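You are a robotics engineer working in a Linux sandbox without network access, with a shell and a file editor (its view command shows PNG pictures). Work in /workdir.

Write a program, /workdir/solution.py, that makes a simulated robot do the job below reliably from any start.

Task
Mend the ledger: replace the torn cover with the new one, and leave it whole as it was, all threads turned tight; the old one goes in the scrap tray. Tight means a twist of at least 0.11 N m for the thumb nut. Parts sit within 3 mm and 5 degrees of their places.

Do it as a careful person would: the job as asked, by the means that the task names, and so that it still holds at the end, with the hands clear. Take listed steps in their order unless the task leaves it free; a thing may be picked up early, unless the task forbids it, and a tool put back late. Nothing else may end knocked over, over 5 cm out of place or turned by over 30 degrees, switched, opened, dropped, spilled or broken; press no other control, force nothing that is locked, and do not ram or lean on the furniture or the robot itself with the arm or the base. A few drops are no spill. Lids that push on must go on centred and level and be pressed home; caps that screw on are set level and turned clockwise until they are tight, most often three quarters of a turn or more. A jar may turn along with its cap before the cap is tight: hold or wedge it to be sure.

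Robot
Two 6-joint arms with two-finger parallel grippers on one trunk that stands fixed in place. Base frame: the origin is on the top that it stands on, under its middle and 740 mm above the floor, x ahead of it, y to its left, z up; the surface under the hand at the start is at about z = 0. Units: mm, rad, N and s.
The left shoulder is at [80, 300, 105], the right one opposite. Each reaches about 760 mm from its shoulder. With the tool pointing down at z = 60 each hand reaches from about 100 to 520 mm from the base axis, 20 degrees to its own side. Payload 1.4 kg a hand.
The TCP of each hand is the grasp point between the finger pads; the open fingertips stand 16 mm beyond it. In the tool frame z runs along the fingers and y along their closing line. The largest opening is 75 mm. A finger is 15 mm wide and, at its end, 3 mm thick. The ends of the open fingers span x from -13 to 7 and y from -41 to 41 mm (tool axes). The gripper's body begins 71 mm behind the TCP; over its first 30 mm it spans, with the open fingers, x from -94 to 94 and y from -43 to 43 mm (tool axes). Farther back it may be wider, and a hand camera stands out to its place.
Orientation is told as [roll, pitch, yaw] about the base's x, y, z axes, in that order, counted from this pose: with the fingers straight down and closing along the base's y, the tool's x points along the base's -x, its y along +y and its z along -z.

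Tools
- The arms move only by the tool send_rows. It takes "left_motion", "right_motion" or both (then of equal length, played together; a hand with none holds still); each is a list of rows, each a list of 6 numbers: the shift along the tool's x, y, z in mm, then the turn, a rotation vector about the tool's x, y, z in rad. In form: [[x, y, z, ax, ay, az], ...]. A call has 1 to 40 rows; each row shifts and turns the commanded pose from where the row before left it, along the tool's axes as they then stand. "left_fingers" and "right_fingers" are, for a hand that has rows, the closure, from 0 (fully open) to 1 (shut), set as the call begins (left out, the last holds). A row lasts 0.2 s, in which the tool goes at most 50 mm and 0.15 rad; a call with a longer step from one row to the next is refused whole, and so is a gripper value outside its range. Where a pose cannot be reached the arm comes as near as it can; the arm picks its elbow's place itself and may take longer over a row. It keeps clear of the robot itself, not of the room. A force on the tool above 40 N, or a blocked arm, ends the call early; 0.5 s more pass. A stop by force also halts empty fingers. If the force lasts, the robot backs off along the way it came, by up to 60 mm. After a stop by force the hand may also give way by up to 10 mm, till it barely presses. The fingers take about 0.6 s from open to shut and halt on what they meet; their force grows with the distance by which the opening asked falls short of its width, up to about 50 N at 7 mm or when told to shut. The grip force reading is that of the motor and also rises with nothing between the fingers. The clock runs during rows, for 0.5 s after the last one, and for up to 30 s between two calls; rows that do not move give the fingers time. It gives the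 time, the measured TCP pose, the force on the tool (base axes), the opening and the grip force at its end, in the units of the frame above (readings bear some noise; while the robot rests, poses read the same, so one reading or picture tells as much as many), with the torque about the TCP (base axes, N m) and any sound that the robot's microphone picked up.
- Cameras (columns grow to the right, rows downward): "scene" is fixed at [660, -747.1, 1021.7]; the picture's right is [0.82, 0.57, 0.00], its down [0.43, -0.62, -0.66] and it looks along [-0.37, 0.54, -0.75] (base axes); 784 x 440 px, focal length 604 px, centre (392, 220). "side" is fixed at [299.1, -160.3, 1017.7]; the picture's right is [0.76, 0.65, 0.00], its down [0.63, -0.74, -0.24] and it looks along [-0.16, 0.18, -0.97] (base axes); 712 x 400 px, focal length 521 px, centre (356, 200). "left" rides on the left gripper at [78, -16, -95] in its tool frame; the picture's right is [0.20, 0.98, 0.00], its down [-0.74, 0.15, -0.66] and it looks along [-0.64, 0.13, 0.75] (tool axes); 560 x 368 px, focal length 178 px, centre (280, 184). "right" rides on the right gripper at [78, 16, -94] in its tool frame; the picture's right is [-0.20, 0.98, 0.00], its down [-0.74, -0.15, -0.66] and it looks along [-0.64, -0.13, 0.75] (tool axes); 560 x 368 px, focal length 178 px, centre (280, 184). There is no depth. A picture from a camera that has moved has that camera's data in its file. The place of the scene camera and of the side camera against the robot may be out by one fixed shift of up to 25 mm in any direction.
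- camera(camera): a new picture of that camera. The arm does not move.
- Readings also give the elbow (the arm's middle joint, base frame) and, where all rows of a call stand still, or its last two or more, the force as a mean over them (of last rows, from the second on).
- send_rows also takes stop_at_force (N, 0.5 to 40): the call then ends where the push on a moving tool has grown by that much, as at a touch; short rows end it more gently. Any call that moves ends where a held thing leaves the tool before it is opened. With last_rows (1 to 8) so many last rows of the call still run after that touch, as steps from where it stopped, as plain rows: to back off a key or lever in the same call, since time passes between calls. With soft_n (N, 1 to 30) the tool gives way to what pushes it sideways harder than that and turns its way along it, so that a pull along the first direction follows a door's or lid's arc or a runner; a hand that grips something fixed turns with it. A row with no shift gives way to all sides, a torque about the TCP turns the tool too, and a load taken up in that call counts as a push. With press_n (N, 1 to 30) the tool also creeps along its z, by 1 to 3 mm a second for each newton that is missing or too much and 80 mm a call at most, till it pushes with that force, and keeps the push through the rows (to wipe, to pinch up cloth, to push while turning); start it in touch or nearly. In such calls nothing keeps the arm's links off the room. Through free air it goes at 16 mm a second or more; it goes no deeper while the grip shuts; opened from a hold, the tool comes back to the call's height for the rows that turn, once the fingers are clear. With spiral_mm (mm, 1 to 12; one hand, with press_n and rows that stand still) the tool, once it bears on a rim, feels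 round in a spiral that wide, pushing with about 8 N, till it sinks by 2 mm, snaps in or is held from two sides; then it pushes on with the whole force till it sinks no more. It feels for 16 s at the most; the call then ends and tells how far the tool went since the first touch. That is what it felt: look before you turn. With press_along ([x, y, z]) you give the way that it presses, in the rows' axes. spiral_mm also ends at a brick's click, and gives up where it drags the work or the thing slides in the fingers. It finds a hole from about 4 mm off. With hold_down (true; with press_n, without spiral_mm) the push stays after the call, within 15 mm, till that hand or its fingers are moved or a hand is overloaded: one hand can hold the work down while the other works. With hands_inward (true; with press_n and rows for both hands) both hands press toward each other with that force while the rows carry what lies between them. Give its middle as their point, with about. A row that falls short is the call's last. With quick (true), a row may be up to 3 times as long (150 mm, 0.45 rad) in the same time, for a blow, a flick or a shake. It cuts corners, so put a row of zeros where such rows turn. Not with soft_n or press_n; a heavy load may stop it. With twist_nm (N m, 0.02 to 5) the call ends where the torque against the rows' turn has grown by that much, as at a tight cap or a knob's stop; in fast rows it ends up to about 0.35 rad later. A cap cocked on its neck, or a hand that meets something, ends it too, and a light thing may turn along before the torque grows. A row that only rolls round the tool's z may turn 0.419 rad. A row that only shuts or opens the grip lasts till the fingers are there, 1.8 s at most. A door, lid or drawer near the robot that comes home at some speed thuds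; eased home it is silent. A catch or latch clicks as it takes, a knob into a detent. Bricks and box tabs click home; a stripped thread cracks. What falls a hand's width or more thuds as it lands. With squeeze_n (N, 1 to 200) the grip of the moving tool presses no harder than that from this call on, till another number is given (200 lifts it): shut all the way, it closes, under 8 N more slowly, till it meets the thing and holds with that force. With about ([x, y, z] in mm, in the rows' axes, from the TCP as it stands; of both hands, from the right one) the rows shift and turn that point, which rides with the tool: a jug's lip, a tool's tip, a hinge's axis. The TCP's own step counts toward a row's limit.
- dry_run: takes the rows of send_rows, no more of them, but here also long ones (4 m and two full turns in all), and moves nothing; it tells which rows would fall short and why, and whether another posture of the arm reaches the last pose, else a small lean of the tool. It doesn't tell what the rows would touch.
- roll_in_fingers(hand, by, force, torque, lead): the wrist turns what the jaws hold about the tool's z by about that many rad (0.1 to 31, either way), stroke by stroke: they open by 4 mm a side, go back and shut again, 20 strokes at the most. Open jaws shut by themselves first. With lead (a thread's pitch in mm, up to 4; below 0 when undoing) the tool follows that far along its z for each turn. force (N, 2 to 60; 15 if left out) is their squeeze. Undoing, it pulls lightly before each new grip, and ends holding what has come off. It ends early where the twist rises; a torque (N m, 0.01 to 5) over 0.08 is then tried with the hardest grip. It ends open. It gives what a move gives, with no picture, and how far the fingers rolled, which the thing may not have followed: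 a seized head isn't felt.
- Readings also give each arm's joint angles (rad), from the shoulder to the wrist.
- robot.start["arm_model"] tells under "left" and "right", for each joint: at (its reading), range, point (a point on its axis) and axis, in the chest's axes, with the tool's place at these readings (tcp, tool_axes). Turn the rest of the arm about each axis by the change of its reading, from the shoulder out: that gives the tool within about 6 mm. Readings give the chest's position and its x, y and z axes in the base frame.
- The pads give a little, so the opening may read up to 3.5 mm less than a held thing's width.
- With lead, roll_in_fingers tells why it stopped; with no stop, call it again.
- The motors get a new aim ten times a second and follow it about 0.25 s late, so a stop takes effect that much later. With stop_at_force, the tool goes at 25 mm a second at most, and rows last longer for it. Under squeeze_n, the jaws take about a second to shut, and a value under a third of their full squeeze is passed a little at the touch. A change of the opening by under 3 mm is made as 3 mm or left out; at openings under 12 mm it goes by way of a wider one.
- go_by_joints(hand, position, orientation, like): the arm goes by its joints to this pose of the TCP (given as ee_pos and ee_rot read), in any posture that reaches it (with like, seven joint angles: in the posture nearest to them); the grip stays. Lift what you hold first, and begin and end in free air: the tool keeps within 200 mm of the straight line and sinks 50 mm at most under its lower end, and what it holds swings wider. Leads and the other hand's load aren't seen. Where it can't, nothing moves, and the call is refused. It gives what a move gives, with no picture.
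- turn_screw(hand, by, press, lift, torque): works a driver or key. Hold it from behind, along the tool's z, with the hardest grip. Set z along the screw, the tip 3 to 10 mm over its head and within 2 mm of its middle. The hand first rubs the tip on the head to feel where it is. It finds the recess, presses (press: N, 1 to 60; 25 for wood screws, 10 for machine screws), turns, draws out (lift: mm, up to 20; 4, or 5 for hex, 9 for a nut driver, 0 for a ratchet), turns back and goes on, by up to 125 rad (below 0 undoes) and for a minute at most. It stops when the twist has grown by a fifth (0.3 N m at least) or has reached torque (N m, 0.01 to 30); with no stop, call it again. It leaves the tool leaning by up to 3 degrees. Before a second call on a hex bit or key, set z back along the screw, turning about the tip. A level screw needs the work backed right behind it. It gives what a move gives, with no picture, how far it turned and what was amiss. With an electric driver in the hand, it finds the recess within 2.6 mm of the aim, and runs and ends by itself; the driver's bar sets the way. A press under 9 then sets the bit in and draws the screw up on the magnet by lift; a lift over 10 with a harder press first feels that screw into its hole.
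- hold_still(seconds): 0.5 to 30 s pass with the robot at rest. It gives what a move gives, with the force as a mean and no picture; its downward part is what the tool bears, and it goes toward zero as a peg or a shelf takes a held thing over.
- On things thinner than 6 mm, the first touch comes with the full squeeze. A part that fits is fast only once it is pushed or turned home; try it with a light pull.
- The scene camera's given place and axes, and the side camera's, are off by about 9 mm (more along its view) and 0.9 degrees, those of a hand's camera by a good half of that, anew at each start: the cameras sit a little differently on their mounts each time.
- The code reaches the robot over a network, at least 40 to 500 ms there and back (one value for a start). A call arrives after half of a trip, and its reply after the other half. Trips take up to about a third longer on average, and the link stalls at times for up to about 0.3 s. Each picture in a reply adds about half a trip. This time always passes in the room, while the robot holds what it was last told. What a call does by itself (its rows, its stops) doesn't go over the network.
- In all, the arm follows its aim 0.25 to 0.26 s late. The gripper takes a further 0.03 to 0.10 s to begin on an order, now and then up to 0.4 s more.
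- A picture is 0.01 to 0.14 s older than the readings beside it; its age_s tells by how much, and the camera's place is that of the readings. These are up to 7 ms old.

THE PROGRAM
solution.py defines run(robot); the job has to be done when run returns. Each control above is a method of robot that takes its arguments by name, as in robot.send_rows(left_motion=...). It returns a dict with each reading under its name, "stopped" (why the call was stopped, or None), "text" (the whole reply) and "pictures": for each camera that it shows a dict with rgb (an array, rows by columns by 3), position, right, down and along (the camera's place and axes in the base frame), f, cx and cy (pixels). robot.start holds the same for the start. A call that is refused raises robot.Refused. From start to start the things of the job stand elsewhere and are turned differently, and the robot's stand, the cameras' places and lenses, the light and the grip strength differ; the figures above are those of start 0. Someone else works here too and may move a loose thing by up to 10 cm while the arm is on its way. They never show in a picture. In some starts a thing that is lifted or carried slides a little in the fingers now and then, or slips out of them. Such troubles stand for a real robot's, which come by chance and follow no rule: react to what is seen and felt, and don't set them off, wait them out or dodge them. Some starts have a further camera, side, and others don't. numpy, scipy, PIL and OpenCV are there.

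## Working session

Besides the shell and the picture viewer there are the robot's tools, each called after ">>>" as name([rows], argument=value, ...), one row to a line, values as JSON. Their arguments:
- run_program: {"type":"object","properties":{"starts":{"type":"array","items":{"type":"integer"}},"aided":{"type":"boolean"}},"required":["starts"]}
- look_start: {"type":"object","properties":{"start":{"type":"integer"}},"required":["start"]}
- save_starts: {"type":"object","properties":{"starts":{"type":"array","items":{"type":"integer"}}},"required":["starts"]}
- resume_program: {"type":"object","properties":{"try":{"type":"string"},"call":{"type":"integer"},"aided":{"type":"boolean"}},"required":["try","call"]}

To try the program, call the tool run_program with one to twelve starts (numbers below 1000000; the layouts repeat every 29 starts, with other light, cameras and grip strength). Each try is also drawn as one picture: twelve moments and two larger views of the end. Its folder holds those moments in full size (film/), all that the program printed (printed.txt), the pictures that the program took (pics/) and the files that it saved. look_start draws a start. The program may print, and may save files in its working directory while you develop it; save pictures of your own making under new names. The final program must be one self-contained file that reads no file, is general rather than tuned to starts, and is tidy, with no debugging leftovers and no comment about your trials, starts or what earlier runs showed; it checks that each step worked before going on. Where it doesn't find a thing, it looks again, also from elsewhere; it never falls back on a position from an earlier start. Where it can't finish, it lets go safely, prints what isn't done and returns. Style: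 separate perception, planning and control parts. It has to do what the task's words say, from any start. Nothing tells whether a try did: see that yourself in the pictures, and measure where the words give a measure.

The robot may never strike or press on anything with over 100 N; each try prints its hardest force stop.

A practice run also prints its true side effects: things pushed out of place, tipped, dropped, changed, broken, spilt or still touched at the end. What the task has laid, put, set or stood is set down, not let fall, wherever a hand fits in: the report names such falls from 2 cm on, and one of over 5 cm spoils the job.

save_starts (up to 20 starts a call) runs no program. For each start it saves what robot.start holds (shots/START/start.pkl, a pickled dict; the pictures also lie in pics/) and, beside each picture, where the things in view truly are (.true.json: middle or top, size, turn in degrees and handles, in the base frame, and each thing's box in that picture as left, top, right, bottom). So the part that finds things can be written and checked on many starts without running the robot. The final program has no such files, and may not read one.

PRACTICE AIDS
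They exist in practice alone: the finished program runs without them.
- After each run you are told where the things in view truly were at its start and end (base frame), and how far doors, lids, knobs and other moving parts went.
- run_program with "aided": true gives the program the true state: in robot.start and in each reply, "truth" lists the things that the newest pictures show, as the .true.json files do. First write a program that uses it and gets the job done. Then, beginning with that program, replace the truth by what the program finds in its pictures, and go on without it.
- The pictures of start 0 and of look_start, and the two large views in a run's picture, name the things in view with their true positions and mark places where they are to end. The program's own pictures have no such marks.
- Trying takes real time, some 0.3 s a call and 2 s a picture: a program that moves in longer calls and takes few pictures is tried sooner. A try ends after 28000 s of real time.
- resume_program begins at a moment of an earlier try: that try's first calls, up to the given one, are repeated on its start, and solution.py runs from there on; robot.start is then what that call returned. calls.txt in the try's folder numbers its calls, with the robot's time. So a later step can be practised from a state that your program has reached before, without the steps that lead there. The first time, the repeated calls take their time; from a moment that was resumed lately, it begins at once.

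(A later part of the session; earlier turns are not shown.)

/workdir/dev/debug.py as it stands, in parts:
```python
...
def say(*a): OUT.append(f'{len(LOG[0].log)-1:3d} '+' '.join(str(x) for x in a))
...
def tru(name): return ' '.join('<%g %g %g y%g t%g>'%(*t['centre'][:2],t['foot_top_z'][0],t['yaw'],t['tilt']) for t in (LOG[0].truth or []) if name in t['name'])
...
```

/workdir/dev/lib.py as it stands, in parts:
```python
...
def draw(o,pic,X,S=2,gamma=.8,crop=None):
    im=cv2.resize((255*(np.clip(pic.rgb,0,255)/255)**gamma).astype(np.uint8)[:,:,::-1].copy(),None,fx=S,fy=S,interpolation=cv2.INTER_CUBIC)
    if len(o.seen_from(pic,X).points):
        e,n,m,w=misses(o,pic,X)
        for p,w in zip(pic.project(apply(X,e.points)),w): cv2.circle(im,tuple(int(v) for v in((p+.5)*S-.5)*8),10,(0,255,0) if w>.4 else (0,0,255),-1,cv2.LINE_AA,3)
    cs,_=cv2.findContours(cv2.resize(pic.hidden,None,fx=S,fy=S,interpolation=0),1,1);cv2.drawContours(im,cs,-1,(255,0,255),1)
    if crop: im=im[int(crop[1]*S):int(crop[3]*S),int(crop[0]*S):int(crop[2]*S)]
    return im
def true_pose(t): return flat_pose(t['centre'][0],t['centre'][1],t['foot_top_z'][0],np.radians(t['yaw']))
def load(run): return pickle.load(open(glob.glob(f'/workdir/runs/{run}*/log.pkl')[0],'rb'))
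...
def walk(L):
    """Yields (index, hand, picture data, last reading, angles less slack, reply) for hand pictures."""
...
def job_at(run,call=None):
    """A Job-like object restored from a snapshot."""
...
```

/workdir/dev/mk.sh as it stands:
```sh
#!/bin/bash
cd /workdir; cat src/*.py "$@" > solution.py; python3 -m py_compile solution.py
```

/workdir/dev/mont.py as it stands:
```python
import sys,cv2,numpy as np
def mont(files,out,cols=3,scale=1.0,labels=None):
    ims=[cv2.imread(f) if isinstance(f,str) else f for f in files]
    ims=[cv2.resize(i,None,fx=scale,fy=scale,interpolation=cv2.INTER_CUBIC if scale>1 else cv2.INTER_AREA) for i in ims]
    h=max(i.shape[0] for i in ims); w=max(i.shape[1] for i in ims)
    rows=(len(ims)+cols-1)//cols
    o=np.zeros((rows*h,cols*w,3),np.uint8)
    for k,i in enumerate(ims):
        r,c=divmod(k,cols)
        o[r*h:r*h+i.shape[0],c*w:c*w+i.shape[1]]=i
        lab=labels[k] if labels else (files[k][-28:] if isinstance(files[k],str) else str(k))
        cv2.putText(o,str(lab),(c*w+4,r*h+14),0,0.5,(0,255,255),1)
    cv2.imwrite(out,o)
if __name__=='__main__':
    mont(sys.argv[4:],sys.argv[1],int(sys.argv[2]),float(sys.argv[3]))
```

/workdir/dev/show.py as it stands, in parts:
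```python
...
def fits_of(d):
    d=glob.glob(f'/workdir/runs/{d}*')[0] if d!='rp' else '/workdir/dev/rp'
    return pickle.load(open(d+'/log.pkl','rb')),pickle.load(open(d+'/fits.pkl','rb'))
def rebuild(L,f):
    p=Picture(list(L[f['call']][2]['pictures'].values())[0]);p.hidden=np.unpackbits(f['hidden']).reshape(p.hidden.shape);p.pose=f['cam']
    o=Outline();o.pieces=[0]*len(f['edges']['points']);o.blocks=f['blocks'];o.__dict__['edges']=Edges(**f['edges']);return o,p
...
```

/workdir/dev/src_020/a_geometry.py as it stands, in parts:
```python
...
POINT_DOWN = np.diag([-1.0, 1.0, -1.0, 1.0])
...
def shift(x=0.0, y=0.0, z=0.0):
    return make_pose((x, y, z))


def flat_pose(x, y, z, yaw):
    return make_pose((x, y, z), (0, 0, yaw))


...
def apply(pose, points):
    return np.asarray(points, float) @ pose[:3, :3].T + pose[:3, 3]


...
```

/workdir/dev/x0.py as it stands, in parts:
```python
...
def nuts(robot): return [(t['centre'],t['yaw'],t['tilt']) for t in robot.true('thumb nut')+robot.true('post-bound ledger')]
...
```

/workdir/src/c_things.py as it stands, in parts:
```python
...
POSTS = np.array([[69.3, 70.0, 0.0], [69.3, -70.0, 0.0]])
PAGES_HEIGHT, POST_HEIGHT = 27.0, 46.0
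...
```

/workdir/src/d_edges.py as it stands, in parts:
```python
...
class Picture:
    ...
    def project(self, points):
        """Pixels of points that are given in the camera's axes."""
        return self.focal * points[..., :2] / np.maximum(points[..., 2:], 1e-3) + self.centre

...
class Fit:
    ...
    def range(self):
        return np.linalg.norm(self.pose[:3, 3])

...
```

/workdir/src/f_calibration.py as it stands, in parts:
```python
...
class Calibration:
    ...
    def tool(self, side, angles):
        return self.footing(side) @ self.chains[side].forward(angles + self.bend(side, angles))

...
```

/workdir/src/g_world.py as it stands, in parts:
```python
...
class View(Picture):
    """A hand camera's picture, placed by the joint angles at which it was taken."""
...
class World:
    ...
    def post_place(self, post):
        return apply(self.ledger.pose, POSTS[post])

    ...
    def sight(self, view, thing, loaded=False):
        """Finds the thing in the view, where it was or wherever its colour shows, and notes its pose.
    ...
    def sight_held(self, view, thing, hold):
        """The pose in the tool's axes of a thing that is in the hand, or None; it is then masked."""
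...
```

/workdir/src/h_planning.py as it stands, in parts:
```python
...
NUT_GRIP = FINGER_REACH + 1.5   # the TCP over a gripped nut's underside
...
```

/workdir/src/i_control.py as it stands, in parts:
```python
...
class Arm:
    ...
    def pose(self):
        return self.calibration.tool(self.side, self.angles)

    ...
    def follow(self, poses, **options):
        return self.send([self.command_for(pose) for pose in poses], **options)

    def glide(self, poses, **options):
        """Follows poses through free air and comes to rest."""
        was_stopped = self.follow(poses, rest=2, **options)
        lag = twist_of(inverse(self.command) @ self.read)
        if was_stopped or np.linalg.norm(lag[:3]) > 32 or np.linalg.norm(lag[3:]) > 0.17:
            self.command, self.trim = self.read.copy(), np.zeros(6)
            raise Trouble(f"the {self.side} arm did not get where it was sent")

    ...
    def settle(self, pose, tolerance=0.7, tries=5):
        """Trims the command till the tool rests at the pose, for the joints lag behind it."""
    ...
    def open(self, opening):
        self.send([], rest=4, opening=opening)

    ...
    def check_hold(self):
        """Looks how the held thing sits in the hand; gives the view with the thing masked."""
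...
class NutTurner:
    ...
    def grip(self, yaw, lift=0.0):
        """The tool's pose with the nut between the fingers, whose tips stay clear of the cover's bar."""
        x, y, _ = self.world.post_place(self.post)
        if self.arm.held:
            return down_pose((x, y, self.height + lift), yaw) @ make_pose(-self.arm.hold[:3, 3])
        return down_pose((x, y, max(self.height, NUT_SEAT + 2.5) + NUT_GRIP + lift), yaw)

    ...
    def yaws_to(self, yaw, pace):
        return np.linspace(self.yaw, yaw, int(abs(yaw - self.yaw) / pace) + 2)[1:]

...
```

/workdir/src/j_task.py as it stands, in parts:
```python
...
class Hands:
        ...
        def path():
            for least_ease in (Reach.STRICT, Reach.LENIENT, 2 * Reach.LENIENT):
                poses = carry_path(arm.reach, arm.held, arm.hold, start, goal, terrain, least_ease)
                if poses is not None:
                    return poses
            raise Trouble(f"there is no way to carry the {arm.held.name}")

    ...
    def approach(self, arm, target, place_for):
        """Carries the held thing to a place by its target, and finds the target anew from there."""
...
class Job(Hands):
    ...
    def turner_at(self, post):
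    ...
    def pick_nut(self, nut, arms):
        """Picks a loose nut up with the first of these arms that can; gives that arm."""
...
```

```bash
cd /workdir; sed -n 180,262p runs/027_start17/trace.txt | cut -c1-250
```

```text
205 STEP put_nut_on at call 205
205 == put_nut_on t=579 0
206 == pick_nut t=585 thumb nut
206 == close_in t=585 left thumb nut
207   send l {'opening': 40.0} (110.8 101.4 81.9 y-75.7 t0.6) lag [-0.1 0.7 0.0 | -0.3 0.4 -0.3] F [ 0.87 -1.43  0.8 ] M [ 0.02 -0.01  0.  ] w 40.3 
209 sight l thumb nut True  (108.3 100.9 0.0 y-76.2 t0.0) 24/1.00 <391 28 0 y146 t0> <108 99 0 y104 t0>
211 sight l thumb nut True  (108.4 101.1 0.0 y-76.2 t0.0) 24/1.00 <391 28 0 y146 t0> <108 99 0 y104 t0>
214   settled [-0.5 -0.3 0.5 | 0.0 -0.1 0.1]
216   send l {'opening': 0} (108.0 101.4 18.4 y-76.1 t0.1) lag [0.2 -0.3 -0.4 | -0.1 0.1 0.2] F [-0.07 -0.26  0.82] M [ 0.01  0.   -0.05] w 22.9 
216 == carry t=602 left
218 held thumb nut [0.1 -0.3 1.6 | 0.0 -0.0 -0.0] <391 28 0 y146 t0> <107 100 11 y104 t0>
220   settled [-2.0 -0.2 -0.8 | -0.0 -0.3 -0.0]
222 held thumb nut [0.1 -0.2 1.5 | 0.0 -0.0 -0.0] <391 28 0 y146 t0> <137 27 57 y-8 t0>
222 sight l new cover True  (222.3 -28.2 27.0 y99.7 t0.0) 120/1.00 <220 -30 27 y99 t0>
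224 held thumb nut [-0.0 -0.2 1.9 | 0.0 -0.0 -0.0] <391 28 0 y146 t0> <144 28 50 y-139 t1>
227   settled [-0.1 0.4 0.1 | -0.0 -0.1 0.0]
229   send l {'opening': 0, 'twist_nm': 0.11} (138.8 27.7 64.1 y-1.3 t1.1) lag [0.0 0.0 0.0 | 0.0 0.0 0.0] F [ 0.2 -2.3  1.4] M [-0.14  0.01 -0.02] w 22.9 STOP row 8 (left hand): the torque grew by the amount asked; the comm
231   send l {} (139.1 28.1 64.0 y-1.1 t0.9) lag [2.4 -0.5 2.3 | 0.4 0.8 -0.1] F [-0.88  1.09 -2.94] M [-0.13  0.02 -0.03] w 22.9 
232   send l {} (139.2 28.9 64.4 y-1.0 t0.8) lag [2.3 0.3 5.0 | 0.1 0.7 -0.2] F [-0.63  1.16 -2.57] M [-0.08  0.04 -0.04] w 22.9 
233   send l {} (140.2 29.5 68.6 y-0.9 t0.5) lag [1.2 0.9 3.8 | -0.3 0.4 -0.3] F [-0.11  0.69 -1.44] M [-0.08  0.04  0.02] w 22.9 
234   send l {} (140.4 29.0 71.4 y-0.9 t0.5) lag [1.0 0.5 3.9 | -0.1 0.4 -0.3] F [-0.12  0.14 -1.09] M [-0.04  0.01 -0.01] w 22.9 
234 comes_up True (140.4 29.0 71.4 y-0.9 t0.5) [-0.12  0.14 -1.09] <391 28 0 y146 t0> <141 28 52 y174 t1>
234 == carry t=637 left
236 held thumb nut [-0.2 -0.1 0.4 | 0.0 -0.0 -0.0] <391 28 0 y146 t0> <141 29 54 y174 t1>
236   settled [0.4 0.8 1.7 | -0.2 0.3 -0.4]
239 held thumb nut [-0.2 -0.1 0.3 | 0.0 -0.0 -0.0] <391 28 0 y146 t0> <139 28 59 y-13 t1>
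239 sight l new cover True  (222.9 -28.9 27.0 y99.9 t0.0) 123/1.00 <221 -30 27 y100 t0>
241 held thumb nut [-0.3 -0.2 0.7 | 0.0 -0.0 -0.0] <391 28 0 y146 t0> <143 28 51 y-144 t1>
247   settled [0.3 -0.1 0.1 | -0.0 -0.1 0.1]
249   send l {'opening': 0, 'twist_nm': 0.11} (143.5 29.1 64.8 y173.1 t0.6) lag [0.6 -1.9 -5.9 | 0.1 0.7 -1.1] F [-0.4 -0.3  4.6] M [0.04 0.07 0.06] w 22.9 
251   send l {} (143.3 28.9 66.1 y173.4 t0.6) lag [0.7 -1.8 1.1 | 0.1 0.6 -0.3] F [-0.03  1.14 -1.44] M [-0.01 -0.05 -0.02] w 22.9 
252   send l {} (143.3 28.7 68.5 y173.4 t0.6) lag [1.0 -1.6 1.5 | 0.1 0.6 -0.3] F [-0.35  1.17 -1.09] M [-0.03 -0.04  0.04] w 22.9 
253   send l {} (143.2 28.7 70.7 y173.4 t0.6) lag [0.9 -1.7 2.2 | 0.2 0.5 -0.3] F [ 0.01  0.86 -1.49] M [-0.01  0.   -0.05] w 22.9 
253 comes_up True (143.2 28.7 70.7 y173.4 t0.6) [ 0.01  0.86 -1.49] <391 28 0 y146 t0> <142 29 51 y-12 t1>
253 == carry t=679 left
255 held thumb nut [-0.2 -0.1 0.3 | 0.0 -0.0 -0.0] <391 28 0 y146 t0> <141 29 56 y-12 t1>
255   settled [0.1 -0.9 -0.0 | 0.3 0.3 -0.1]
257 held thumb nut [-0.2 -0.1 0.3 | 0.0 -0.0 -0.0] <391 28 0 y146 t0> <140 30 57 y-13 t1>
257 sight l new cover True  (222.0 -29.3 27.0 y99.7 t0.0) 126/1.00 <221 -30 27 y100 t0>
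259 held thumb nut [-0.3 -0.2 0.7 | 0.0 -0.0 -0.0] <391 28 0 y146 t0> <142 29 51 y-144 t1>
262   settled [-0.0 -0.1 0.3 | 0.0 -0.1 -0.1]
264   send l {'opening': 0, 'twist_nm': 0.11} (143.3 29.4 64.8 y172.9 t0.8) lag [1.0 -2.3 -6.0 | 0.1 0.8 -0.9] F [0.4 0.1 6.1] M [-0.01  0.05  0.02] w 22.9 
266   send l {} (142.9 29.7 65.3 y173.2 t0.8) lag [0.7 -2.7 1.8 | 0.2 0.8 -0.3] F [-0.1   0.71 -1.25] M [-0.01 -0.04 -0.05] w 22.9 
267   send l {} (142.8 28.8 68.4 y173.2 t0.8) lag [0.8 -1.8 1.7 | 0.2 0.8 -0.3] F [ 0.02  0.53 -1.01] M [-0.03 -0.01  0.01] w 22.9 
268   send l {} (142.5 28.6 70.7 y173.2 t0.7) lag [1.0 -1.9 2.5 | 0.3 0.7 -0.4] F [-0.3   0.84 -1.38] M [-0.03 -0.02 -0.02] w 22.9 
268 comes_up True (142.5 28.6 70.7 y173.2 t0.7) [-0.3   0.84 -1.38] <391 28 0 y146 t0> <141 29 51 y-12 t1>
268 !! trouble the nut does not take on its thread
268 == clear_hands t=709
268 == put_aside t=709 left
268 == carry t=709 left
270 held thumb nut [-0.3 -0.1 0.3 | 0.0 -0.0 -0.0] <391 28 0 y146 t0> <140 31 55 y-12 t1>
272   settled [0.4 1.0 -2.0 | -0.1 0.1 -0.2]
274 held thumb nut [-0.2 -0.2 0.4 | 0.0 -0.0 -0.0] <391 28 0 y146 t0> <99 96 8 y96 t2>
274 == set_down t=721 left 42
275   settled [-0.5 -0.3 -1.0 | 0.1 -0.3 -0.0]
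276   send l {'stop_at_force': 4} (100.0 99.4 19.9 y-78.7 t0.6) lag [-0.6 -0.7 0.1 | 0.0 -0.6 0.0] F [ 0.3 -0.8  0.2] M [ 0.03 -0.01  0.02] w 22.9 STOP row 6 (left hand): the force on the tool changed by as much as w
277   send l {'opening': 42} (99.6 100.3 20.1 y-78.5 t0.4) lag [0.4 -0.7 -0.1 | 0.0 -0.3 -0.3] F [-0.08  0.73 -0.01] M [ 0.02 -0.02 -0.02] w 41.8 
279 sight l thumb nut True  (99.9 98.9 0.0 y-78.7 t0.0) 24/1.00 <391 28 0 y146 t0> <100 97 0 y96 t0>
280   send l {'opening': 42} (99.3 101.2 81.0 y-78.4 t0.1) lag [0.8 -0.8 2.7 | -0.1 0.3 -0.0] F [ 0.14  0.2  -0.61] M [-0.03  0.02 -0.05] w 41.8 
280 STEP put_nut_on at call 280
280 == find t=730 new cover
280   reset [0.8 -0.8 2.7 | -0.1 0.3 -0.0]
284 sight r new cover True  (222.3 -29.7 27.0 y99.8 t0.0) 182/0.98 <221 -30 27 y100 t0>
284 == find t=742 thumb nut
287 sight l thumb nut True  (99.7 97.7 0.0 y-78.7 t0.0) 22/1.00 <391 28 0 y146 t0> <100 97 0 y96 t0>
287 == put_nut_on t=752 0
287 == pick_nut t=752 thumb nut
287 == close_in t=752 left thumb nut
288   send l {'opening': 40.0} (100.4 99.0 83.0 y-78.3 t0.1) lag [1.0 0.3 -0.9 | 0.1 0.1 -0.4] F [-0.21  0.   -0.3 ] M [-0.02 -0.03  0.03] w 38.9 
290 sight l thumb nut True  (100.1 99.2 0.0 y-78.7 t0.0) 24/1.00 <391 28 0 y146 t0> <100 97 0 y96 t0>
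292 sight l thumb nut True  (100.4 99.3 0.0 y-78.7 t0.0) 24/1.00 <391 28 0 y146 t0> <100 97 0 y96 t0>
294   settled [-0.3 0.0 0.8 | 0.0 0.2 0.1]
296   send l {'opening': 0} (100.1 99.9 17.0 y-79.0 t0.2) lag [0.3 -0.3 -0.4 | -0.1 -0.0 -0.1] F [ 0.19 -0.08  0.5 ] M [ 0.01 -0.06 -0.02] w 22.9 
296 == carry t=767 left
298 held thumb nut [0.1 -0.1 1.8 | 0.0 -0.0 0.0] <391 28 0 y146 t0> <100 99 11 y96 t0>
300   settled [-2.1 -0.2 -1.4 | -0.0 -0.3 0.1]
302 held thumb nut [0.1 -0.1 1.7 | 0.0 -0.0 -0.0] <391 28 0 y146 t0> <139 26 59 y-13 t0>
302 sight l new cover True  (223.0 -28.7 27.0 y100.0 t0.0) 122/1.00 <221 -30 27 y100 t0>
304 held thumb nut [0.1 -0.2 2.1 | 0.0 -0.0 -0.0] <391 28 0 y146 t0> <144 27 52 y-144 t0>
312   settled [0.0 0.5 0.4 | -0.1 -0.1 0.1]
314   send l {'opening': 0, 'twist_nm': 0.11} (142.9 27.1 59.9 y172.6 t0.2) lag [-0.7 0.5 -3.8 | -0.3 -0.0 -0.4] F [-0.4 -1.3  3.9] M [0.13 0.09 0.04] w 22.7 
316   send l {} (142.8 27.2 60.4 y172.6 t0.2) lag [-0.6 0.2 4.0 | -0.1 -0.1 0.2] F [-0.21  1.31 -3.79] M [ 0.01 -0.04  0.02] w 22.7 
317 comes_up False (142.8 26.7 60.1 y172.6 t0.3) [0.4 0.  1.7] <391 28 0 y146 t0> <140 27 44 y-10 t0>
```

```bash
cd /workdir; for d in runs/023_start* runs/027_start*; do echo -n "$(basename $d): "; awk '/== put_nut_on/{p=1; printf " | "} /== tighten_nut/{p=0} p&&/twist_nm/{s=$0; sub(/.*\} \(/,"",s); sub(/\).*/,"",s); z=s} p&&/comes_up/{printf "%s[%s] ", $3, z}' $d/trace.txt; echo; done
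```

```text
023_start0:  | False[276.3 125.2 62.2 y-153.4 t0.9]  | True[416.3 145.0 62.0 y-137.3 t0.2] False[416.8 146.4 60.7 y-137.5 t0.2] 
023_start1:  | False[137.3 57.7 62.4 y-140.4 t0.3]  |  | False[273.1 36.5 62.9 y-164.9 t0.6] 
023_start11:  | False[157.7 102.6 59.7 y-177.4 t0.5]  | False[292.6 143.1 68.5 y-147.5 t0.5] 
023_start12:  | False[236.1 113.9 60.3 y-160.6 t0.8]  | False[350.9 41.0 62.8 y-155.6 t0.4] 
023_start18:  | False[172.1 190.1 62.0 y-158.7 t0.3]  | False[305.1 148.2 62.3 y-145.7 t0.6] 
023_start2:  | False[196.5 194.2 61.3 y-151.6 t0.5]  | False[331.1 212.4 60.1 y-132.6 t0.6] 
023_start26:  | False[231.6 63.9 61.4 y-168.2 t0.6]  | False[361.5 112.7 61.1 y-146.1 t0.5] 
023_start27:  | False[96.9 -77.1 59.9 y161.2 t0.3]  | False[220.9 -15.7 60.5 y-176.8 t0.6] 
023_start6:  | False[131.0 133.0 59.8 y178.6 t0.6]  |  | True[268.9 150.2 63.1 y-150.0 t0.6] True[269.2 151.4 63.1 y-149.5 t0.6] True[269.0 151.1 62.9 y-149.2 t0.7]  | True[272.3 153.8 62.8 y-149.4 t0.9] True[270.3 154.4 62.8 y-149.9 t0.5] True[271.2 154.5 62.4 y-150.0 t0.6]  | True[270.1 155.4 61.9 y-149.2 t1.1] True[270.2 154.3 62.1 y-149.3 t0.8] True[269.3 154.6 61.9 y-149.3 t1.2]  | True[271.3 153.2 63.1 y-149.5 t0.6] True[271.6 149.0 62.8 y-149.6 t0.8] True[271.8 148.8 63.1 y-149.4 t0.7]  | True[272.8 151.4 61.3 y-149.8 t1.0] True[273.1 151.8 61.6 y-150.2 t0.6] True[272.3 151.2 61.4 y-149.8 t0.8]  | True[272.6 151.5 61.4 y-149.5 t1.2] True[272.3 150.8 61.2 y-149.7 t0.8] True[273.1 150.6 61.5 y-149.5 t0.7] 
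023_start7:  | False[258.9 95.2 60.7 y-160.2 t0.2]  | False[390.4 140.4 61.7 y-139.8 t0.7] 
023_start8:  | False[132.7 65.4 61.4 y173.0 t0.2]  | False[278.3 68.7 61.0 y-160.9 t0.5] 
023_start9: 
027_start13:  | False[203.0 56.4 62.1 y-173.5 t0.3]  | True[339.0 30.3 61.2 y43.5 t0.6] False[340.8 31.8 60.3 y-157.0 t0.2] 
027_start14:  | False[132.6 152.6 59.7 y-176.9 t0.7]  | False[274.0 148.2 61.1 y-149.1 t0.7] 
027_start15:  |  | True[270.1 101.1 63.9 y-157.4 t0.6] False[269.4 101.1 62.9 y-157.2 t0.3]  | True[407.3 133.7 61.8 y-139.5 t0.6] False[407.4 135.3 59.8 y-139.4 t0.2] 
027_start16:  | False[143.8 24.1 60.8 y172.6 t0.1]  | False[274.5 78.8 62.6 y-160.0 t0.4] 
027_start17:  | True[138.8 27.7 64.1 y-1.3 t1.1] True[143.5 29.1 64.8 y173.1 t0.6] True[143.3 29.4 64.8 y172.9 t0.8]  | False[142.9 27.1 59.9 y172.6 t0.2]  | False[282.5 50.6 62.4 y-162.2 t0.7] 
027_start19:  | False[267.1 108.7 62.6 y-156.8 t0.3]  |  | False[405.7 122.7 61.7 y-140.8 t0.3] 
027_start20: 
027_start21:  | False[218.4 205.2 61.4 y-145.6 t0.6]  | False[353.3 226.6 61.0 y-128.2 t0.7] 
027_start22:  | False[175.6 49.1 62.8 y-179.9 t0.3]  | False[309.2 90.5 61.2 y-154.2 t0.8] 
027_start23:  |  | False[156.7 84.7 60.7 y179.4 t0.3]  | False[286.7 35.2 59.5 y-163.4 t0.3] 
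027_start24:  | True[168.1 44.6 61.5 y178.5 t0.6]  |  |  |  |  |  |  |  | 
027_start25:  | True[182.2 49.9 62.9 y-178.6 t0.4] False[181.1 50.3 62.9 y-178.7 t0.3]  | False[320.5 29.0 62.0 y-159.9 t0.3] 
```

```bash
cd /workdir; cat > dev/res.py <<'E'
RESUME=('027_start17', 205)
E
cat > dev/exp.py <<'E'

def hook(job):
    world, turner = job.world, job.turner_at(0)
    arm, sweep = turner.arm, turner.sweep
    job.pick_nut(world.nuts[0],[arm])
    job.approach(arm, world.new, lambda: flat_pose(*world.post_place(0)[:2], POST_HEIGHT + 16, sweep.view))
    high=sweep.high;self=turner
    arm.glide([self.grip(step, 15) for step in self.yaws_to(high, 0.14)] + [self.grip(high, 7)], stride=4)
    arm.check_hold()
    def rep(tag):
        n=(arm.pose@arm.hold)[:3,3]-np.r_[world.post_place(0)[:2],0]
        say('EXP',tag,n.round(1),arm.force.round(1),tru('nut').split('> ')[-1],tru('ledger'))
    for off in [(0,0),(-2,-2),(2,2),(-3,2),(3,-3)]:
        arm.glide([self.grip(high, 7)],stride=4)
        arm.settle(shift(*off)@self.grip(high, 3), 0.5, 5)
        arm.follow([shift(*off)@self.grip(high, -4)], stride=1, rest=1);rep(f'down {off}')
        for k in range(8):
            a=k*(np.pi+.6);d=4*np.array([np.cos(a),np.sin(a)])
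            arm.follow([shift(*(d+off))@self.grip(high, -4)], stride=2, rest=1);rep(f'   {(d+off).round(1)}')
        arm.follow([shift(*off)@self.grip(high, -4)], stride=2, rest=1);rep(f'back')
        arm.follow([shift(*off)@self.grip(high, 7)], stride=2, rest=1);arm.check_hold();rep('up')
    raise Enough
HOOK[0]=hook
E
dev/mk.sh dev/debug.py dev/res.py dev/exp.py
```

```text
(no output)
```

>>> resume_program(try="027_start17", call=205, aided=true)

```text
start 17: the program ran to its end; ended at 774 s after 116 calls; force stops 0; side effects: none; picture: runs/028_start17/film.png
truly, at the start (base frame, mm): post-bound ledger middle [219.0, -31.0, 23.0], turned 100.0 degrees; new cover middle [312.0, -334.0, 6.0], turned 24.0 degrees; thumb nut middle [276.0, 50.0, 46.0], turned 100.0 degrees; thumb nut middle [138.0, 25.0, 46.0], turned 100.0 degrees; torn cover middle [219.0, -31.0, 33.0], turned 100.0 degrees; scrap top [305.0, 195.0, 4.0], turned 90.0 degrees; scrap tray middle [305.0, 195.0, 14.0], turned 90.0 degrees; pocket volume middle [305.0, -534.0, 62.0], turned 90.0 degrees; pocket volume middle [305.0, -588.0, 62.0], turned 90.0 degrees; sorting stand middle [305.0, -615.0, 19.0], turned 90.0 degrees; pocket volume middle [305.0, -642.0, 62.0], turned -90.0 degrees; pocket volume middle [305.0, -696.0, 62.0], turned 90.0 degrees
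truly, at the end (base frame, mm): post-bound ledger middle [221.0, -29.0, 23.0], turned 99.0 degrees; new cover middle [222.0, -29.0, 33.0], turned 99.0 degrees; thumb nut middle [391.0, 28.0, 7.0], turned 146.0 degrees; thumb nut middle [100.0, 96.0, 7.0], turned 100.0 degrees; torn cover middle [304.0, 190.0, 10.0], turned 90.0 degrees; scrap top [305.0, 195.0, 4.0], turned 90.0 degrees; pocket volume middle [305.0, -534.0, 62.0], turned 90.0 degrees; scrap tray middle [305.0, 195.0, 14.0], turned 90.0 degrees; pocket volume middle [305.0, -588.0, 62.0], turned 90.0 degrees; sorting stand middle [305.0, -615.0, 19.0], turned 90.0 degrees; pocket volume middle [305.0, -642.0, 62.0], turned -90.0 degrees; pocket volume middle [305.0, -696.0, 62.0], turned 90.0 degrees
Not done: the thumb nuts are not both tight on the new cover
calls 117 sim 774 real 228 troubles 0
```

```bash
cd /workdir; grep -E "EXP|held|settled" runs/028_start17/trace.txt | cut -c1-200
```

```text
  7   settled [-0.6 0.3 0.2 | 0.0 0.1 0.1]
 11 held thumb nut [0.2 -0.2 1.8 | 0.0 -0.0 0.0] <391 28 0 y146 t0> <108 99 11 y104 t0>
 11   settled [1.2 -0.1 -2.0 | -0.0 0.4 -0.0]
 13 held thumb nut [0.2 -0.2 1.9 | 0.0 -0.0 -0.0] <391 28 0 y146 t0> <137 30 58 y-8 t0>
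 15 held thumb nut [0.1 -0.2 2.2 | 0.0 -0.0 0.0] <391 28 0 y146 t0> <143 29 51 y-139 t0>
 21   settled [0.3 -0.1 0.4 | -0.2 0.0 0.2]
 22 EXP down (0, 0) [ 0.2 -1.  47.4] [0.2 0.2 3.8] <143 28 46 y-139 t0> <220 -29 0 y99 t0>
 23 EXP    [4. 0.] [ 0.6 -0.8 47.6] [-0.6  0.8  3.6] <143 28 46 y-139 t0> <220 -29 0 y99 t0>
 24 EXP    [-3.3 -2.3] [-1.9 -3.1 47.2] [2.1 1.6 5.5] <141 26 46 y-139 t0> <220 -29 0 y99 t0>
 25 EXP    [1.4 3.7] [-0.1 -2.5 47.1] [-0.3 -0.2  4.7] <142 26 46 y-139 t1> <220 -29 0 y99 t0>
 26 EXP    [ 0.9 -3.9] [-0.3 -2.8 47.3] [1.1 2.3 4.2] <142 26 46 y-139 t1> <220 -29 0 y99 t0>
 27 EXP    [-2.9  2.7] [-0.9 -2.6 47.4] [ 1.4 -0.3  5.3] <142 26 46 y-139 t1> <220 -29 0 y99 t0>
 28 EXP    [ 4.  -0.6] [ 0.1 -2.8 47.2] [-1.1  1.5  4.1] <142 26 46 y-139 t1> <220 -29 0 y99 t0>
 29 EXP    [-3.6 -1.8] [-1.5 -3.4 47.3] [2.2 2.1 5.1] <141 26 46 y-139 t0> <220 -29 0 y99 t0>
 30 EXP    [2.  3.5] [ 0.1 -2.7 47.3] [-0.1 -0.4  4.8] <142 26 46 y-139 t1> <220 -29 0 y99 t0>
 31 EXP back [-0.2 -2.8 47.2] [-0.9  0.8  3.3] <142 26 46 y-139 t1> <220 -29 0 y99 t0>
 33 held thumb nut [-0.1 -0.2 1.0 | 0.0 -0.0 -0.0] <391 28 0 y146 t0> <140 28 45 y-147 t0>
 33 EXP up [-2.4 -0.4 46.6] [-0.4  0.7 -1.1] <140 28 45 y-147 t0> <220 -29 0 y99 t0>
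 39   settled [-0.1 0.7 0.8 | -0.2 -0.0 0.2]
 40 EXP down (-2, -2) [-2.4 -1.4 46.6] [ 0.5 -0.3  4. ] <140 27 45 y-147 t1> <220 -30 0 y99 t0>
 41 EXP    [ 2. -2.] [-1.3 -1.  46.5] [-1.  -0.4  2.3] <141 28 45 y-147 t1> <220 -30 0 y99 t0>
 42 EXP    [-5.3 -4.3] [-2.9 -1.7 46.5] [1.1 1.1 5.1] <140 27 45 y-146 t1> <220 -30 0 y99 t0>
 43 EXP    [-0.6  1.7] [-1.7 -0.9 46.5] [-1.3  0.   2.6] <140 28 45 y-147 t1> <220 -30 0 y99 t0>
 44 EXP    [-1.1 -5.9] [-2.1 -1.3 46.4] [-0.7  2.8  3.6] <140 28 45 y-147 t1> <220 -30 0 y99 t0>
 45 EXP    [-4.9  0.7] [-2.7 -1.2 46.4] [0.7 0.4 3.4] <140 28 45 y-146 t2> <220 -30 0 y99 t0>
 46 EXP    [ 2.  -2.6] [-1.4 -1.2 46.4] [-0.8  1.6  2.5] <140 27 45 y-147 t1> <220 -30 0 y99 t0>
 47 EXP    [-5.6 -3.8] [-3.  -1.6 46.3] [1.  2.2 3.3] <140 27 45 y-146 t1> <220 -30 0 y99 t0>
 48 EXP    [-0.   1.5] [-1.6 -0.9 46.3] [ 0.4 -1.4  3.3] <140 28 45 y-147 t1> <220 -30 0 y99 t0>
 49 EXP back [-1.8 -1.5 46.4] [-0.1  1.2  2.3] <140 28 45 y-147 t1> <220 -30 0 y99 t0>
 51 held thumb nut [-0.1 -0.2 1.2 | 0.0 -0.0 0.0] <391 28 0 y146 t0> <141 26 51 y-147 t1>
 51 EXP up [-1.3 -2.8 52.8] [ 0.9  0.7 -3. ] <141 26 51 y-147 t1> <220 -30 0 y99 t0>
 57   settled [-0.2 0.2 0.2 | -0.0 -0.2 -0.1]
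 58 EXP down (2, 2) [ 2.1  2.2 47.6] [ 0.9 -0.2  4.6] <144 31 46 y-146 t1> <220 -30 0 y99 t0>
 59 EXP    [6. 2.] [ 2.5  2.  47.4] [-0.5  0.4  5. ] <144 31 46 y-146 t1> <220 -30 0 y99 t0>
 60 EXP    [-1.3 -0.3] [-0.3 -0.4 47.2] [2.  0.3 6.1] <142 28 46 y-146 t1> <220 -30 0 y99 t0>
 61 EXP    [3.4 5.7] [ 0.8  0.3 47.2] [-0.5 -0.3  4.6] <142 29 46 y-146 t1> <220 -30 0 y99 t0>
 62 EXP    [ 2.9 -1.9] [ 0.3 -0.3 47.3] [0.1 1.7 3.9] <142 28 46 y-146 t1> <220 -30 0 y99 t0>
 63 EXP    [-0.9  4.7] [-0.1  0.  47.2] [ 1.7 -0.6  4.7] <142 28 46 y-146 t1> <220 -30 0 y99 t0>
 64 EXP    [6.  1.4] [ 0.9 -0.2 47.3] [-1.2  1.3  3.4] <142 28 46 y-147 t1> <220 -30 0 y99 t0>
 65 EXP    [-1.6  0.2] [-0.4 -0.7 47.2] [2.7 1.  5.1] <142 28 46 y-146 t1> <220 -30 0 y99 t0>
 66 EXP    [4.  5.5] [ 1.3  0.1 47. ] [-0.9 -1.   4.9] <143 29 46 y-147 t1> <220 -30 0 y99 t0>
 67 EXP back [ 1.1  0.  47.3] [-0.2  1.3  3.7] <143 29 46 y-147 t1> <220 -30 0 y99 t0>
 69 held thumb nut [-0.0 -0.2 1.3 | 0.0 -0.0 -0.0] <391 28 0 y146 t0> <143 31 50 y-146 t0>
 69 EXP up [ 0.7  2.4 51.7] [-0.8  0.9 -1.8] <143 31 50 y-146 t0> <220 -30 0 y99 t0>
 73   settled [0.2 -0.1 0.2 | 0.2 -0.2 -0.1]
 74 EXP down (-3, 2) [-2.9  1.6 47.5] [ 1.  -0.7  5. ] <139 30 46 y-146 t1> <220 -30 0 y99 t0>
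 75 EXP    [1. 2.] [-2.1  1.4 47.6] [-0.2  2.1  3.8] <140 30 46 y-146 t1> <220 -30 0 y99 t0>
 76 EXP    [-6.3 -0.3] [-3.8 -1.3 46.8] [1.4 0.1 4.6] <140 28 45 y-138 t0> <220 -29 0 y99 t0>
 77 EXP    [-1.6  5.7] [-2.9 -0.9 46.4] [-0.1 -2.   4.5] <140 28 45 y-138 t0> <220 -29 0 y99 t0>
 78 EXP    [-2.1 -1.9] [-3.  -1.2 46.6] [-0.2  3.4  2.2] <140 28 45 y-138 t0> <220 -29 0 y99 t0>
 79 EXP    [-5.9  4.7] [-3.4 -0.9 46.4] [ 2.8 -1.2  4.4] <140 28 45 y-138 t0> <220 -29 0 y99 t0>
 80 EXP    [1.  1.4] [-2.7 -1.2 46.4] [-1.5  0.7  1.6] <140 28 45 y-139 t0> <220 -29 0 y99 t0>
 81 EXP    [-6.6  0.2] [-3.7 -1.4 46.2] [2.1 1.2 3.5] <140 28 45 y-138 t0> <220 -29 0 y99 t0>
 82 EXP    [-1.   5.5] [-2.7 -0.9 46.3] [-0.6 -2.2  2.5] <140 28 45 y-138 t0> <220 -29 0 y99 t0>
 83 EXP back [-3.1 -1.1 46.3] [0.1 1.6 1.9] <140 28 45 y-138 t0> <220 -29 0 y99 t0>
 85 held thumb nut [0.3 -0.3 2.5 | 0.0 -0.0 0.0] <391 28 0 y146 t0> <140 31 48 y-138 t1>
 85 EXP up [-3.6  1.5 51.1] [ 0.2  0.8 -0.7] <140 31 48 y-138 t1> <220 -28 0 y99 t0>
 91   settled [0.1 3.3 -0.4 | -0.8 0.3 -0.0]
 92 EXP down (3, -3) [ 0.8 -0.6 47.3] [-1.7  1.   7.5] <141 29 45 y-140 t0> <221 -29 0 y99 t0>
 93 EXP    [ 7. -3.] [ 0.8 -0.6 47.5] [-4.7  1.5  4.8] <141 29 45 y-141 t0> <221 -29 0 y99 t0>
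 94 EXP    [-0.3 -5.3] [-0.2 -0.9 47.2] [-0.3  2.8  6.3] <141 29 45 y-140 t0> <221 -29 0 y99 t0>
 95 EXP    [4.4 0.7] [ 0.7 -0.4 47.1] [-2.8 -0.3  5.9] <141 29 45 y-140 t1> <221 -29 0 y99 t0>
 96 EXP    [ 3.9 -6.9] [ 0.9 -0.8 47.5] [-3.1  3.8  5.4] <141 29 45 y-140 t0> <221 -29 0 y99 t0>
 97 EXP    [ 0.1 -0.3] [ 0.8 -0.5 47.3] [-1.  1.  6.] <141 29 45 y-140 t1> <221 -29 0 y99 t0>
 98 EXP    [ 7.  -3.6] [ 0.8 -0.7 47.2] [-4.3  4.   5.2] <141 29 45 y-140 t0> <221 -29 0 y99 t0>
 99 EXP    [-0.6 -4.8] [-0.1 -1.1 47.1] [-1.9  2.3  6.9] <141 28 45 y-140 t0> <221 -29 0 y99 t0>
100 EXP    [5.  0.5] [ 1.2 -0.2 47.1] [-3.6  1.3  5.6] <142 29 45 y-140 t0> <221 -29 0 y99 t0>
101 EXP back [ 1.3 -0.3 47. ] [-2.   2.7  5.6] <142 29 45 y-140 t0> <221 -29 0 y99 t0>
103 held thumb nut [0.1 -0.2 1.9 | 0.0 -0.0 0.0] <391 28 0 y146 t0> <155 19 49 y-140 t4>
103 EXP up [ 14.5 -10.2  52.1] [0.1 1.7 0.2] <155 19 49 y-140 t4> <221 -29 0 y99 t0>
105 held thumb nut [0.1 -0.2 2.1 | 0.0 -0.0 0.0] <391 28 0 y146 t0> <156 20 56 y-139 t1>
105   settled [-0.1 0.9 -1.7 | 0.1 -0.6 -0.2]
107 held thumb nut [0.3 -0.2 1.7 | 0.0 -0.0 -0.0] <391 28 0 y146 t0> <101 98 7 y101 t1>
108   settled [-1.2 -0.0 -1.2 | 0.1 -0.2 -0.1]
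```

```bash
cd /workdir/dev; cat > q11.py <<'E'
from show import *
run=sys.argv[1];L,F=fits_of(run);ims=[];lab=[]
for c in map(int,sys.argv[2:]):
    fs=[f for f in F if f['call']==c and len(f['edges']['points'])==48]
    for f in fs:
        o,p=rebuild(L,f);u=p.project(apply(f['guess'],(0,0,8)));p.hidden[:]=p.hidden
        ims.append(draw(o,p,f['pose'],4,.9,(u[0]-45,u[1]-40,u[0]+45,u[1]+40)));lab.append(f"{c} {f['matched']}/{f['share']:.2f}")
mont(ims,'/workdir/view/m.png',4,1,lab)
E
python3 q11.py 027_start24 220 222 238 241 243 255 258
```

```text
(no output)
```

View /workdir/view/m.png

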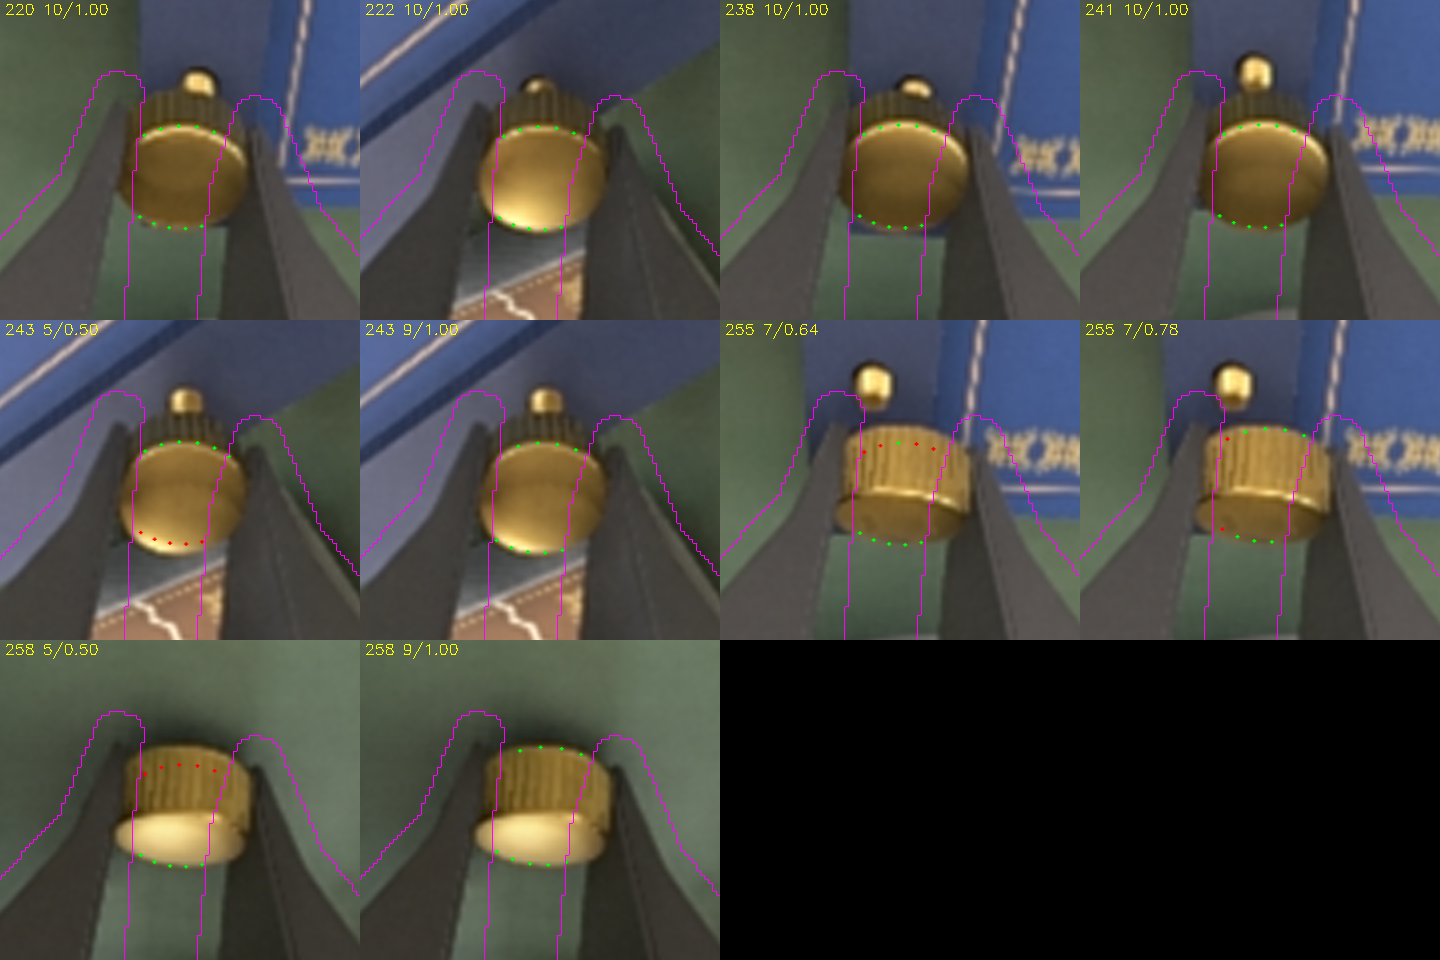

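```bash
cd /workdir/dev; cat > q12.py <<'E'
from lib import *
import os,re
def one(run):
    out=[]
    tr=open(f'/workdir/runs/{run}/trace.txt').read().split('\n');L=load(run);W={i:(h,d,last,q,r) for i,h,d,last,q,r in walk(L)}
    steps=[int(l.split()[0]) for l in tr if 'STEP put_nut_on' in l]
    for s in steps:
        k=[i for i,l in enumerate(tr) if 'STEP put_nut_on at call %d'%s in l][0];post=None;A=B=None
        for l in tr[k+1:]:
            if 'STEP' in l: break
            if '== put_nut_on' in l: post=int(l.split()[-1])
            if post is not None and 'sight l new cover' in l and A is None: A=int(l.split()[0])
            elif A and 'held thumb' in l: B=int(l.split()[0]);break
        if not B: continue
        j=job_at(run,s);w=j.world;res=[];nut=w.nuts[post];nut.pose=None;hold=shift(z=NUT_GRIP)@POINT_DOWN
        for c in(A,B):
            h,d,last,q,r=W[c];v=View(d,h,q,last[h+'_gripper_width'],j.calibration);hs=w.sight_held(v,nut,hold);hs=hold if hs is None else hs
            before=w.post_place(post)[:2]-(j.calibration.tool(h,q)@hs)[:2,3]
            ok=w.sight(v,w.new)
            after=w.post_place(post)[:2]-(j.calibration.tool(h,q)@hs)[:2,3]
        T=L[B-1][2]['truth'];led=[t for t in T if 'ledger' in t['name']][0];pt=apply(true_pose(led),POSTS[post])[:2]
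        nt=min([np.array(t['centre'][:2]) for t in T if 'nut' in t['name']],key=lambda c:np.linalg.norm(c-pt))
        out.append((run,post,ok,(before-(pt-nt)).round(1),(after-(pt-nt)).round(1)))
    return out
if __name__=='__main__':
    from multiprocessing import Pool
    runs=[os.path.basename(d) for d in sorted(glob.glob('/workdir/runs/02[37]_start*'))];E=[]
    with Pool(2) as Q:
        for o in Q.imap(one,runs):
            for x in o: print(*x);E.append((np.linalg.norm(x[3]),np.linalg.norm(x[4]),x[1]))
    E=np.array(E)
    for p in(0,1): print(p,np.sqrt((E[E[:,2]==p,:2]**2).mean(0)),np.median(E[E[:,2]==p,:2],axis=0))
E
python3 q12.py
```

```text
023_start0 0 True [1.4 3.8] [-0.2  2.3]
023_start0 1 True [0.2 1.4] [-0.1  1.7]
023_start1 0 True [-0.4  0.8] [0.2 1. ]
023_start1 1 True [0.1 2.1] [0.4 2.6]
023_start11 0 True [ 1.3 -0.9] [ 0.1 -0.5]
023_start11 1 True [0.3 0.6] [0.4 0.1]
023_start12 0 True [-1.1  1.9] [-0.9  2. ]
023_start12 1 True [1.5 1.6] [1.  1.4]
023_start18 0 True [ 0.  -0.2] [ 0.3 -0.5]
023_start18 1 True [0.4 0. ] [-0.  -0.5]
023_start2 0 True [-0.7 -0.7] [-0.4 -0.4]
023_start2 1 True [-1.7  2.4] [-1.1  1.6]
023_start26 0 True [2.3 1.4] [-0.4  1.2]
023_start26 1 True [ 0.3 -0.2] [0.5 0.1]
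023_start27 0 True [ 1.4 -0.7] [-0.4  0.2]
023_start27 1 True [1.3 0.5] [1.4 0.6]multiprocessing.pool.RemoteTraceback: 
"""
Traceback (most recent call last):
  File "/workdir/dev/q12.py", line 21, in one
    T=L[B-1][2]['truth'];led=[t for t in T if 'ledger' in t['name']][0];pt=apply(true_pose(led),POSTS[post])[:2]
                             ~~~~~~~~~~~~~~~~~~~~~~~~~~~~~~~~~~~~~~~^^^
IndexError: list index out of range
"""

The above exception was the direct cause of the following exception:

Traceback (most recent call last):
  File "/workdir/dev/q12.py", line 29, in <module>
    for o in Q.imap(one,runs):
             ~~~~~~^^^^^^^^^^
IndexError: list index out of range
```

```bash
cd /workdir/dev; python3 - <<'E'
s=open('q12.py').read()
s=s.replace("T=L[B-1][2]['truth'];led=[t for t in T if 'ledger' in t['name']][0]","T=L[B][2].get('truth') or L[B-1][2]['truth'];led=[t for t in T if 'ledger' in t['name'] or 'new cover' in t['name']][0]")
open('q12.py','w').write(s)
E
python3 q12.py 2>&1 | tail -45
```

```text
023_start0 0 True [1.4 3.8] [-0.2  2.3]
023_start0 1 True [0.2 1.4] [-0.1  1.7]
023_start1 0 True [-0.4  0.8] [0.2 1. ]
023_start1 1 True [0.1 2.1] [0.4 2.6]
023_start11 0 True [ 1.3 -0.9] [ 0.1 -0.5]
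023_start11 1 True [0.3 0.6] [0.4 0.1]
023_start12 0 True [-1.1  1.9] [-0.9  2. ]
023_start12 1 True [1.5 1.6] [1.  1.4]
023_start18 0 True [ 0.  -0.2] [ 0.3 -0.5]
023_start18 1 True [0.4 0. ] [-0.  -0.5]
023_start2 0 True [-0.7 -0.7] [-0.4 -0.4]
023_start2 1 True [-1.7  2.4] [-1.1  1.6]
023_start26 0 True [2.3 1.4] [-0.4  1.2]
023_start26 1 True [ 0.3 -0.2] [0.5 0.1]
023_start27 0 True [ 1.4 -0.7] [-0.4  0.2]
023_start27 1 True [1.3 0.5] [1.4 0.6]
multiprocessing.pool.RemoteTraceback: 
"""
Traceback (most recent call last):
  File "/workdir/dev/q12.py", line 21, in one
    T=L[B][2].get('truth') or L[B-1][2]['truth'];led=[t for t in T if 'ledger' in t['name'] or 'new cover' in t['name']][0];pt=apply(true_pose(led),POSTS[post])[:2]
                                                     ~~~~~~~~~~~~~~~~~~~~~~~~~~~~~~~~~~~~~~~~~~~~~~~~~~~~~~~~~~~~~~~~~~~^^^
IndexError: list index out of range
"""

The above exception was the direct cause of the following exception:

Traceback (most recent call last):
  File "/workdir/dev/q12.py", line 29, in <module>
    for o in Q.imap(one,runs):
             ~~~~~~^^^^^^^^^^
IndexError: list index out of range
```

```bash
cd /workdir/dev; sed -i "s/'\/workdir\/runs\/02\[37\]_start\*'/'\/workdir\/runs\/027_start*'/" q12.py; sed -i "s/^        j=job_at(run,s)/        if not any('ledger' in t['name'] for t in (L[B][2].get('truth') or L[B-1][2]['truth'])): continue\n        j=job_at(run,s)/" q12.py; python3 q12.py 2>&1 | tail -45
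```

```text
027_start13 0 True [ 1.  -0.4] [-0.9 -0.1]
027_start13 1 True [0.3 1. ] [ 0.1 -0.1]
027_start14 0 True [0.7 1.2] [0.3 1.2]
027_start14 1 True [0.6 0.5] [1.1 0.3]
027_start15 0 True [1.7 1.2] [-0.   0.2]
027_start15 1 True [ 0.6 -0.6] [ 0.3 -0.1]
027_start16 0 True [1.6 1.5] [-1.2 -0.2]
027_start16 1 True [-0.6 -0.1] [-0.3 -0.1]
027_start17 0 True [4.  0.4] [ 1.  -0.3]
027_start17 0 True [4.7 1.6] [2.4 1.4]
027_start17 1 True [0.3 1.6] [0.6 1.7]
027_start19 0 True [2.4 1.2] [ 0.7 -1.2]
027_start19 1 True [ 0.4 -2.7] [ 1.3 -1.8]
027_start21 0 True [-0.4 -0.5] [-0.3 -0.6]
027_start21 1 True [0.2 1.3] [-0.1  0.7]
027_start22 0 True [4.4 3. ] [1.2 1.1]
027_start22 1 True [ 1.6 -0.9] [ 2.1 -0.7]
027_start23 0 True [ 2.5 -0.1] [0.8 0. ]
027_start23 1 True [-0.1 -2.1] [ 0.2 -2.2]
027_start24 0 True [3.  0.4] [1.4 0.7]
027_start25 0 True [3.1 1.6] [1.3 1.3]
027_start25 1 True [-0.2  0.2] [-0.3  0.2]
0 [3.12 1.42] [2.59 1.23]
1 [1.5  1.42] [1.18 0.92]
```

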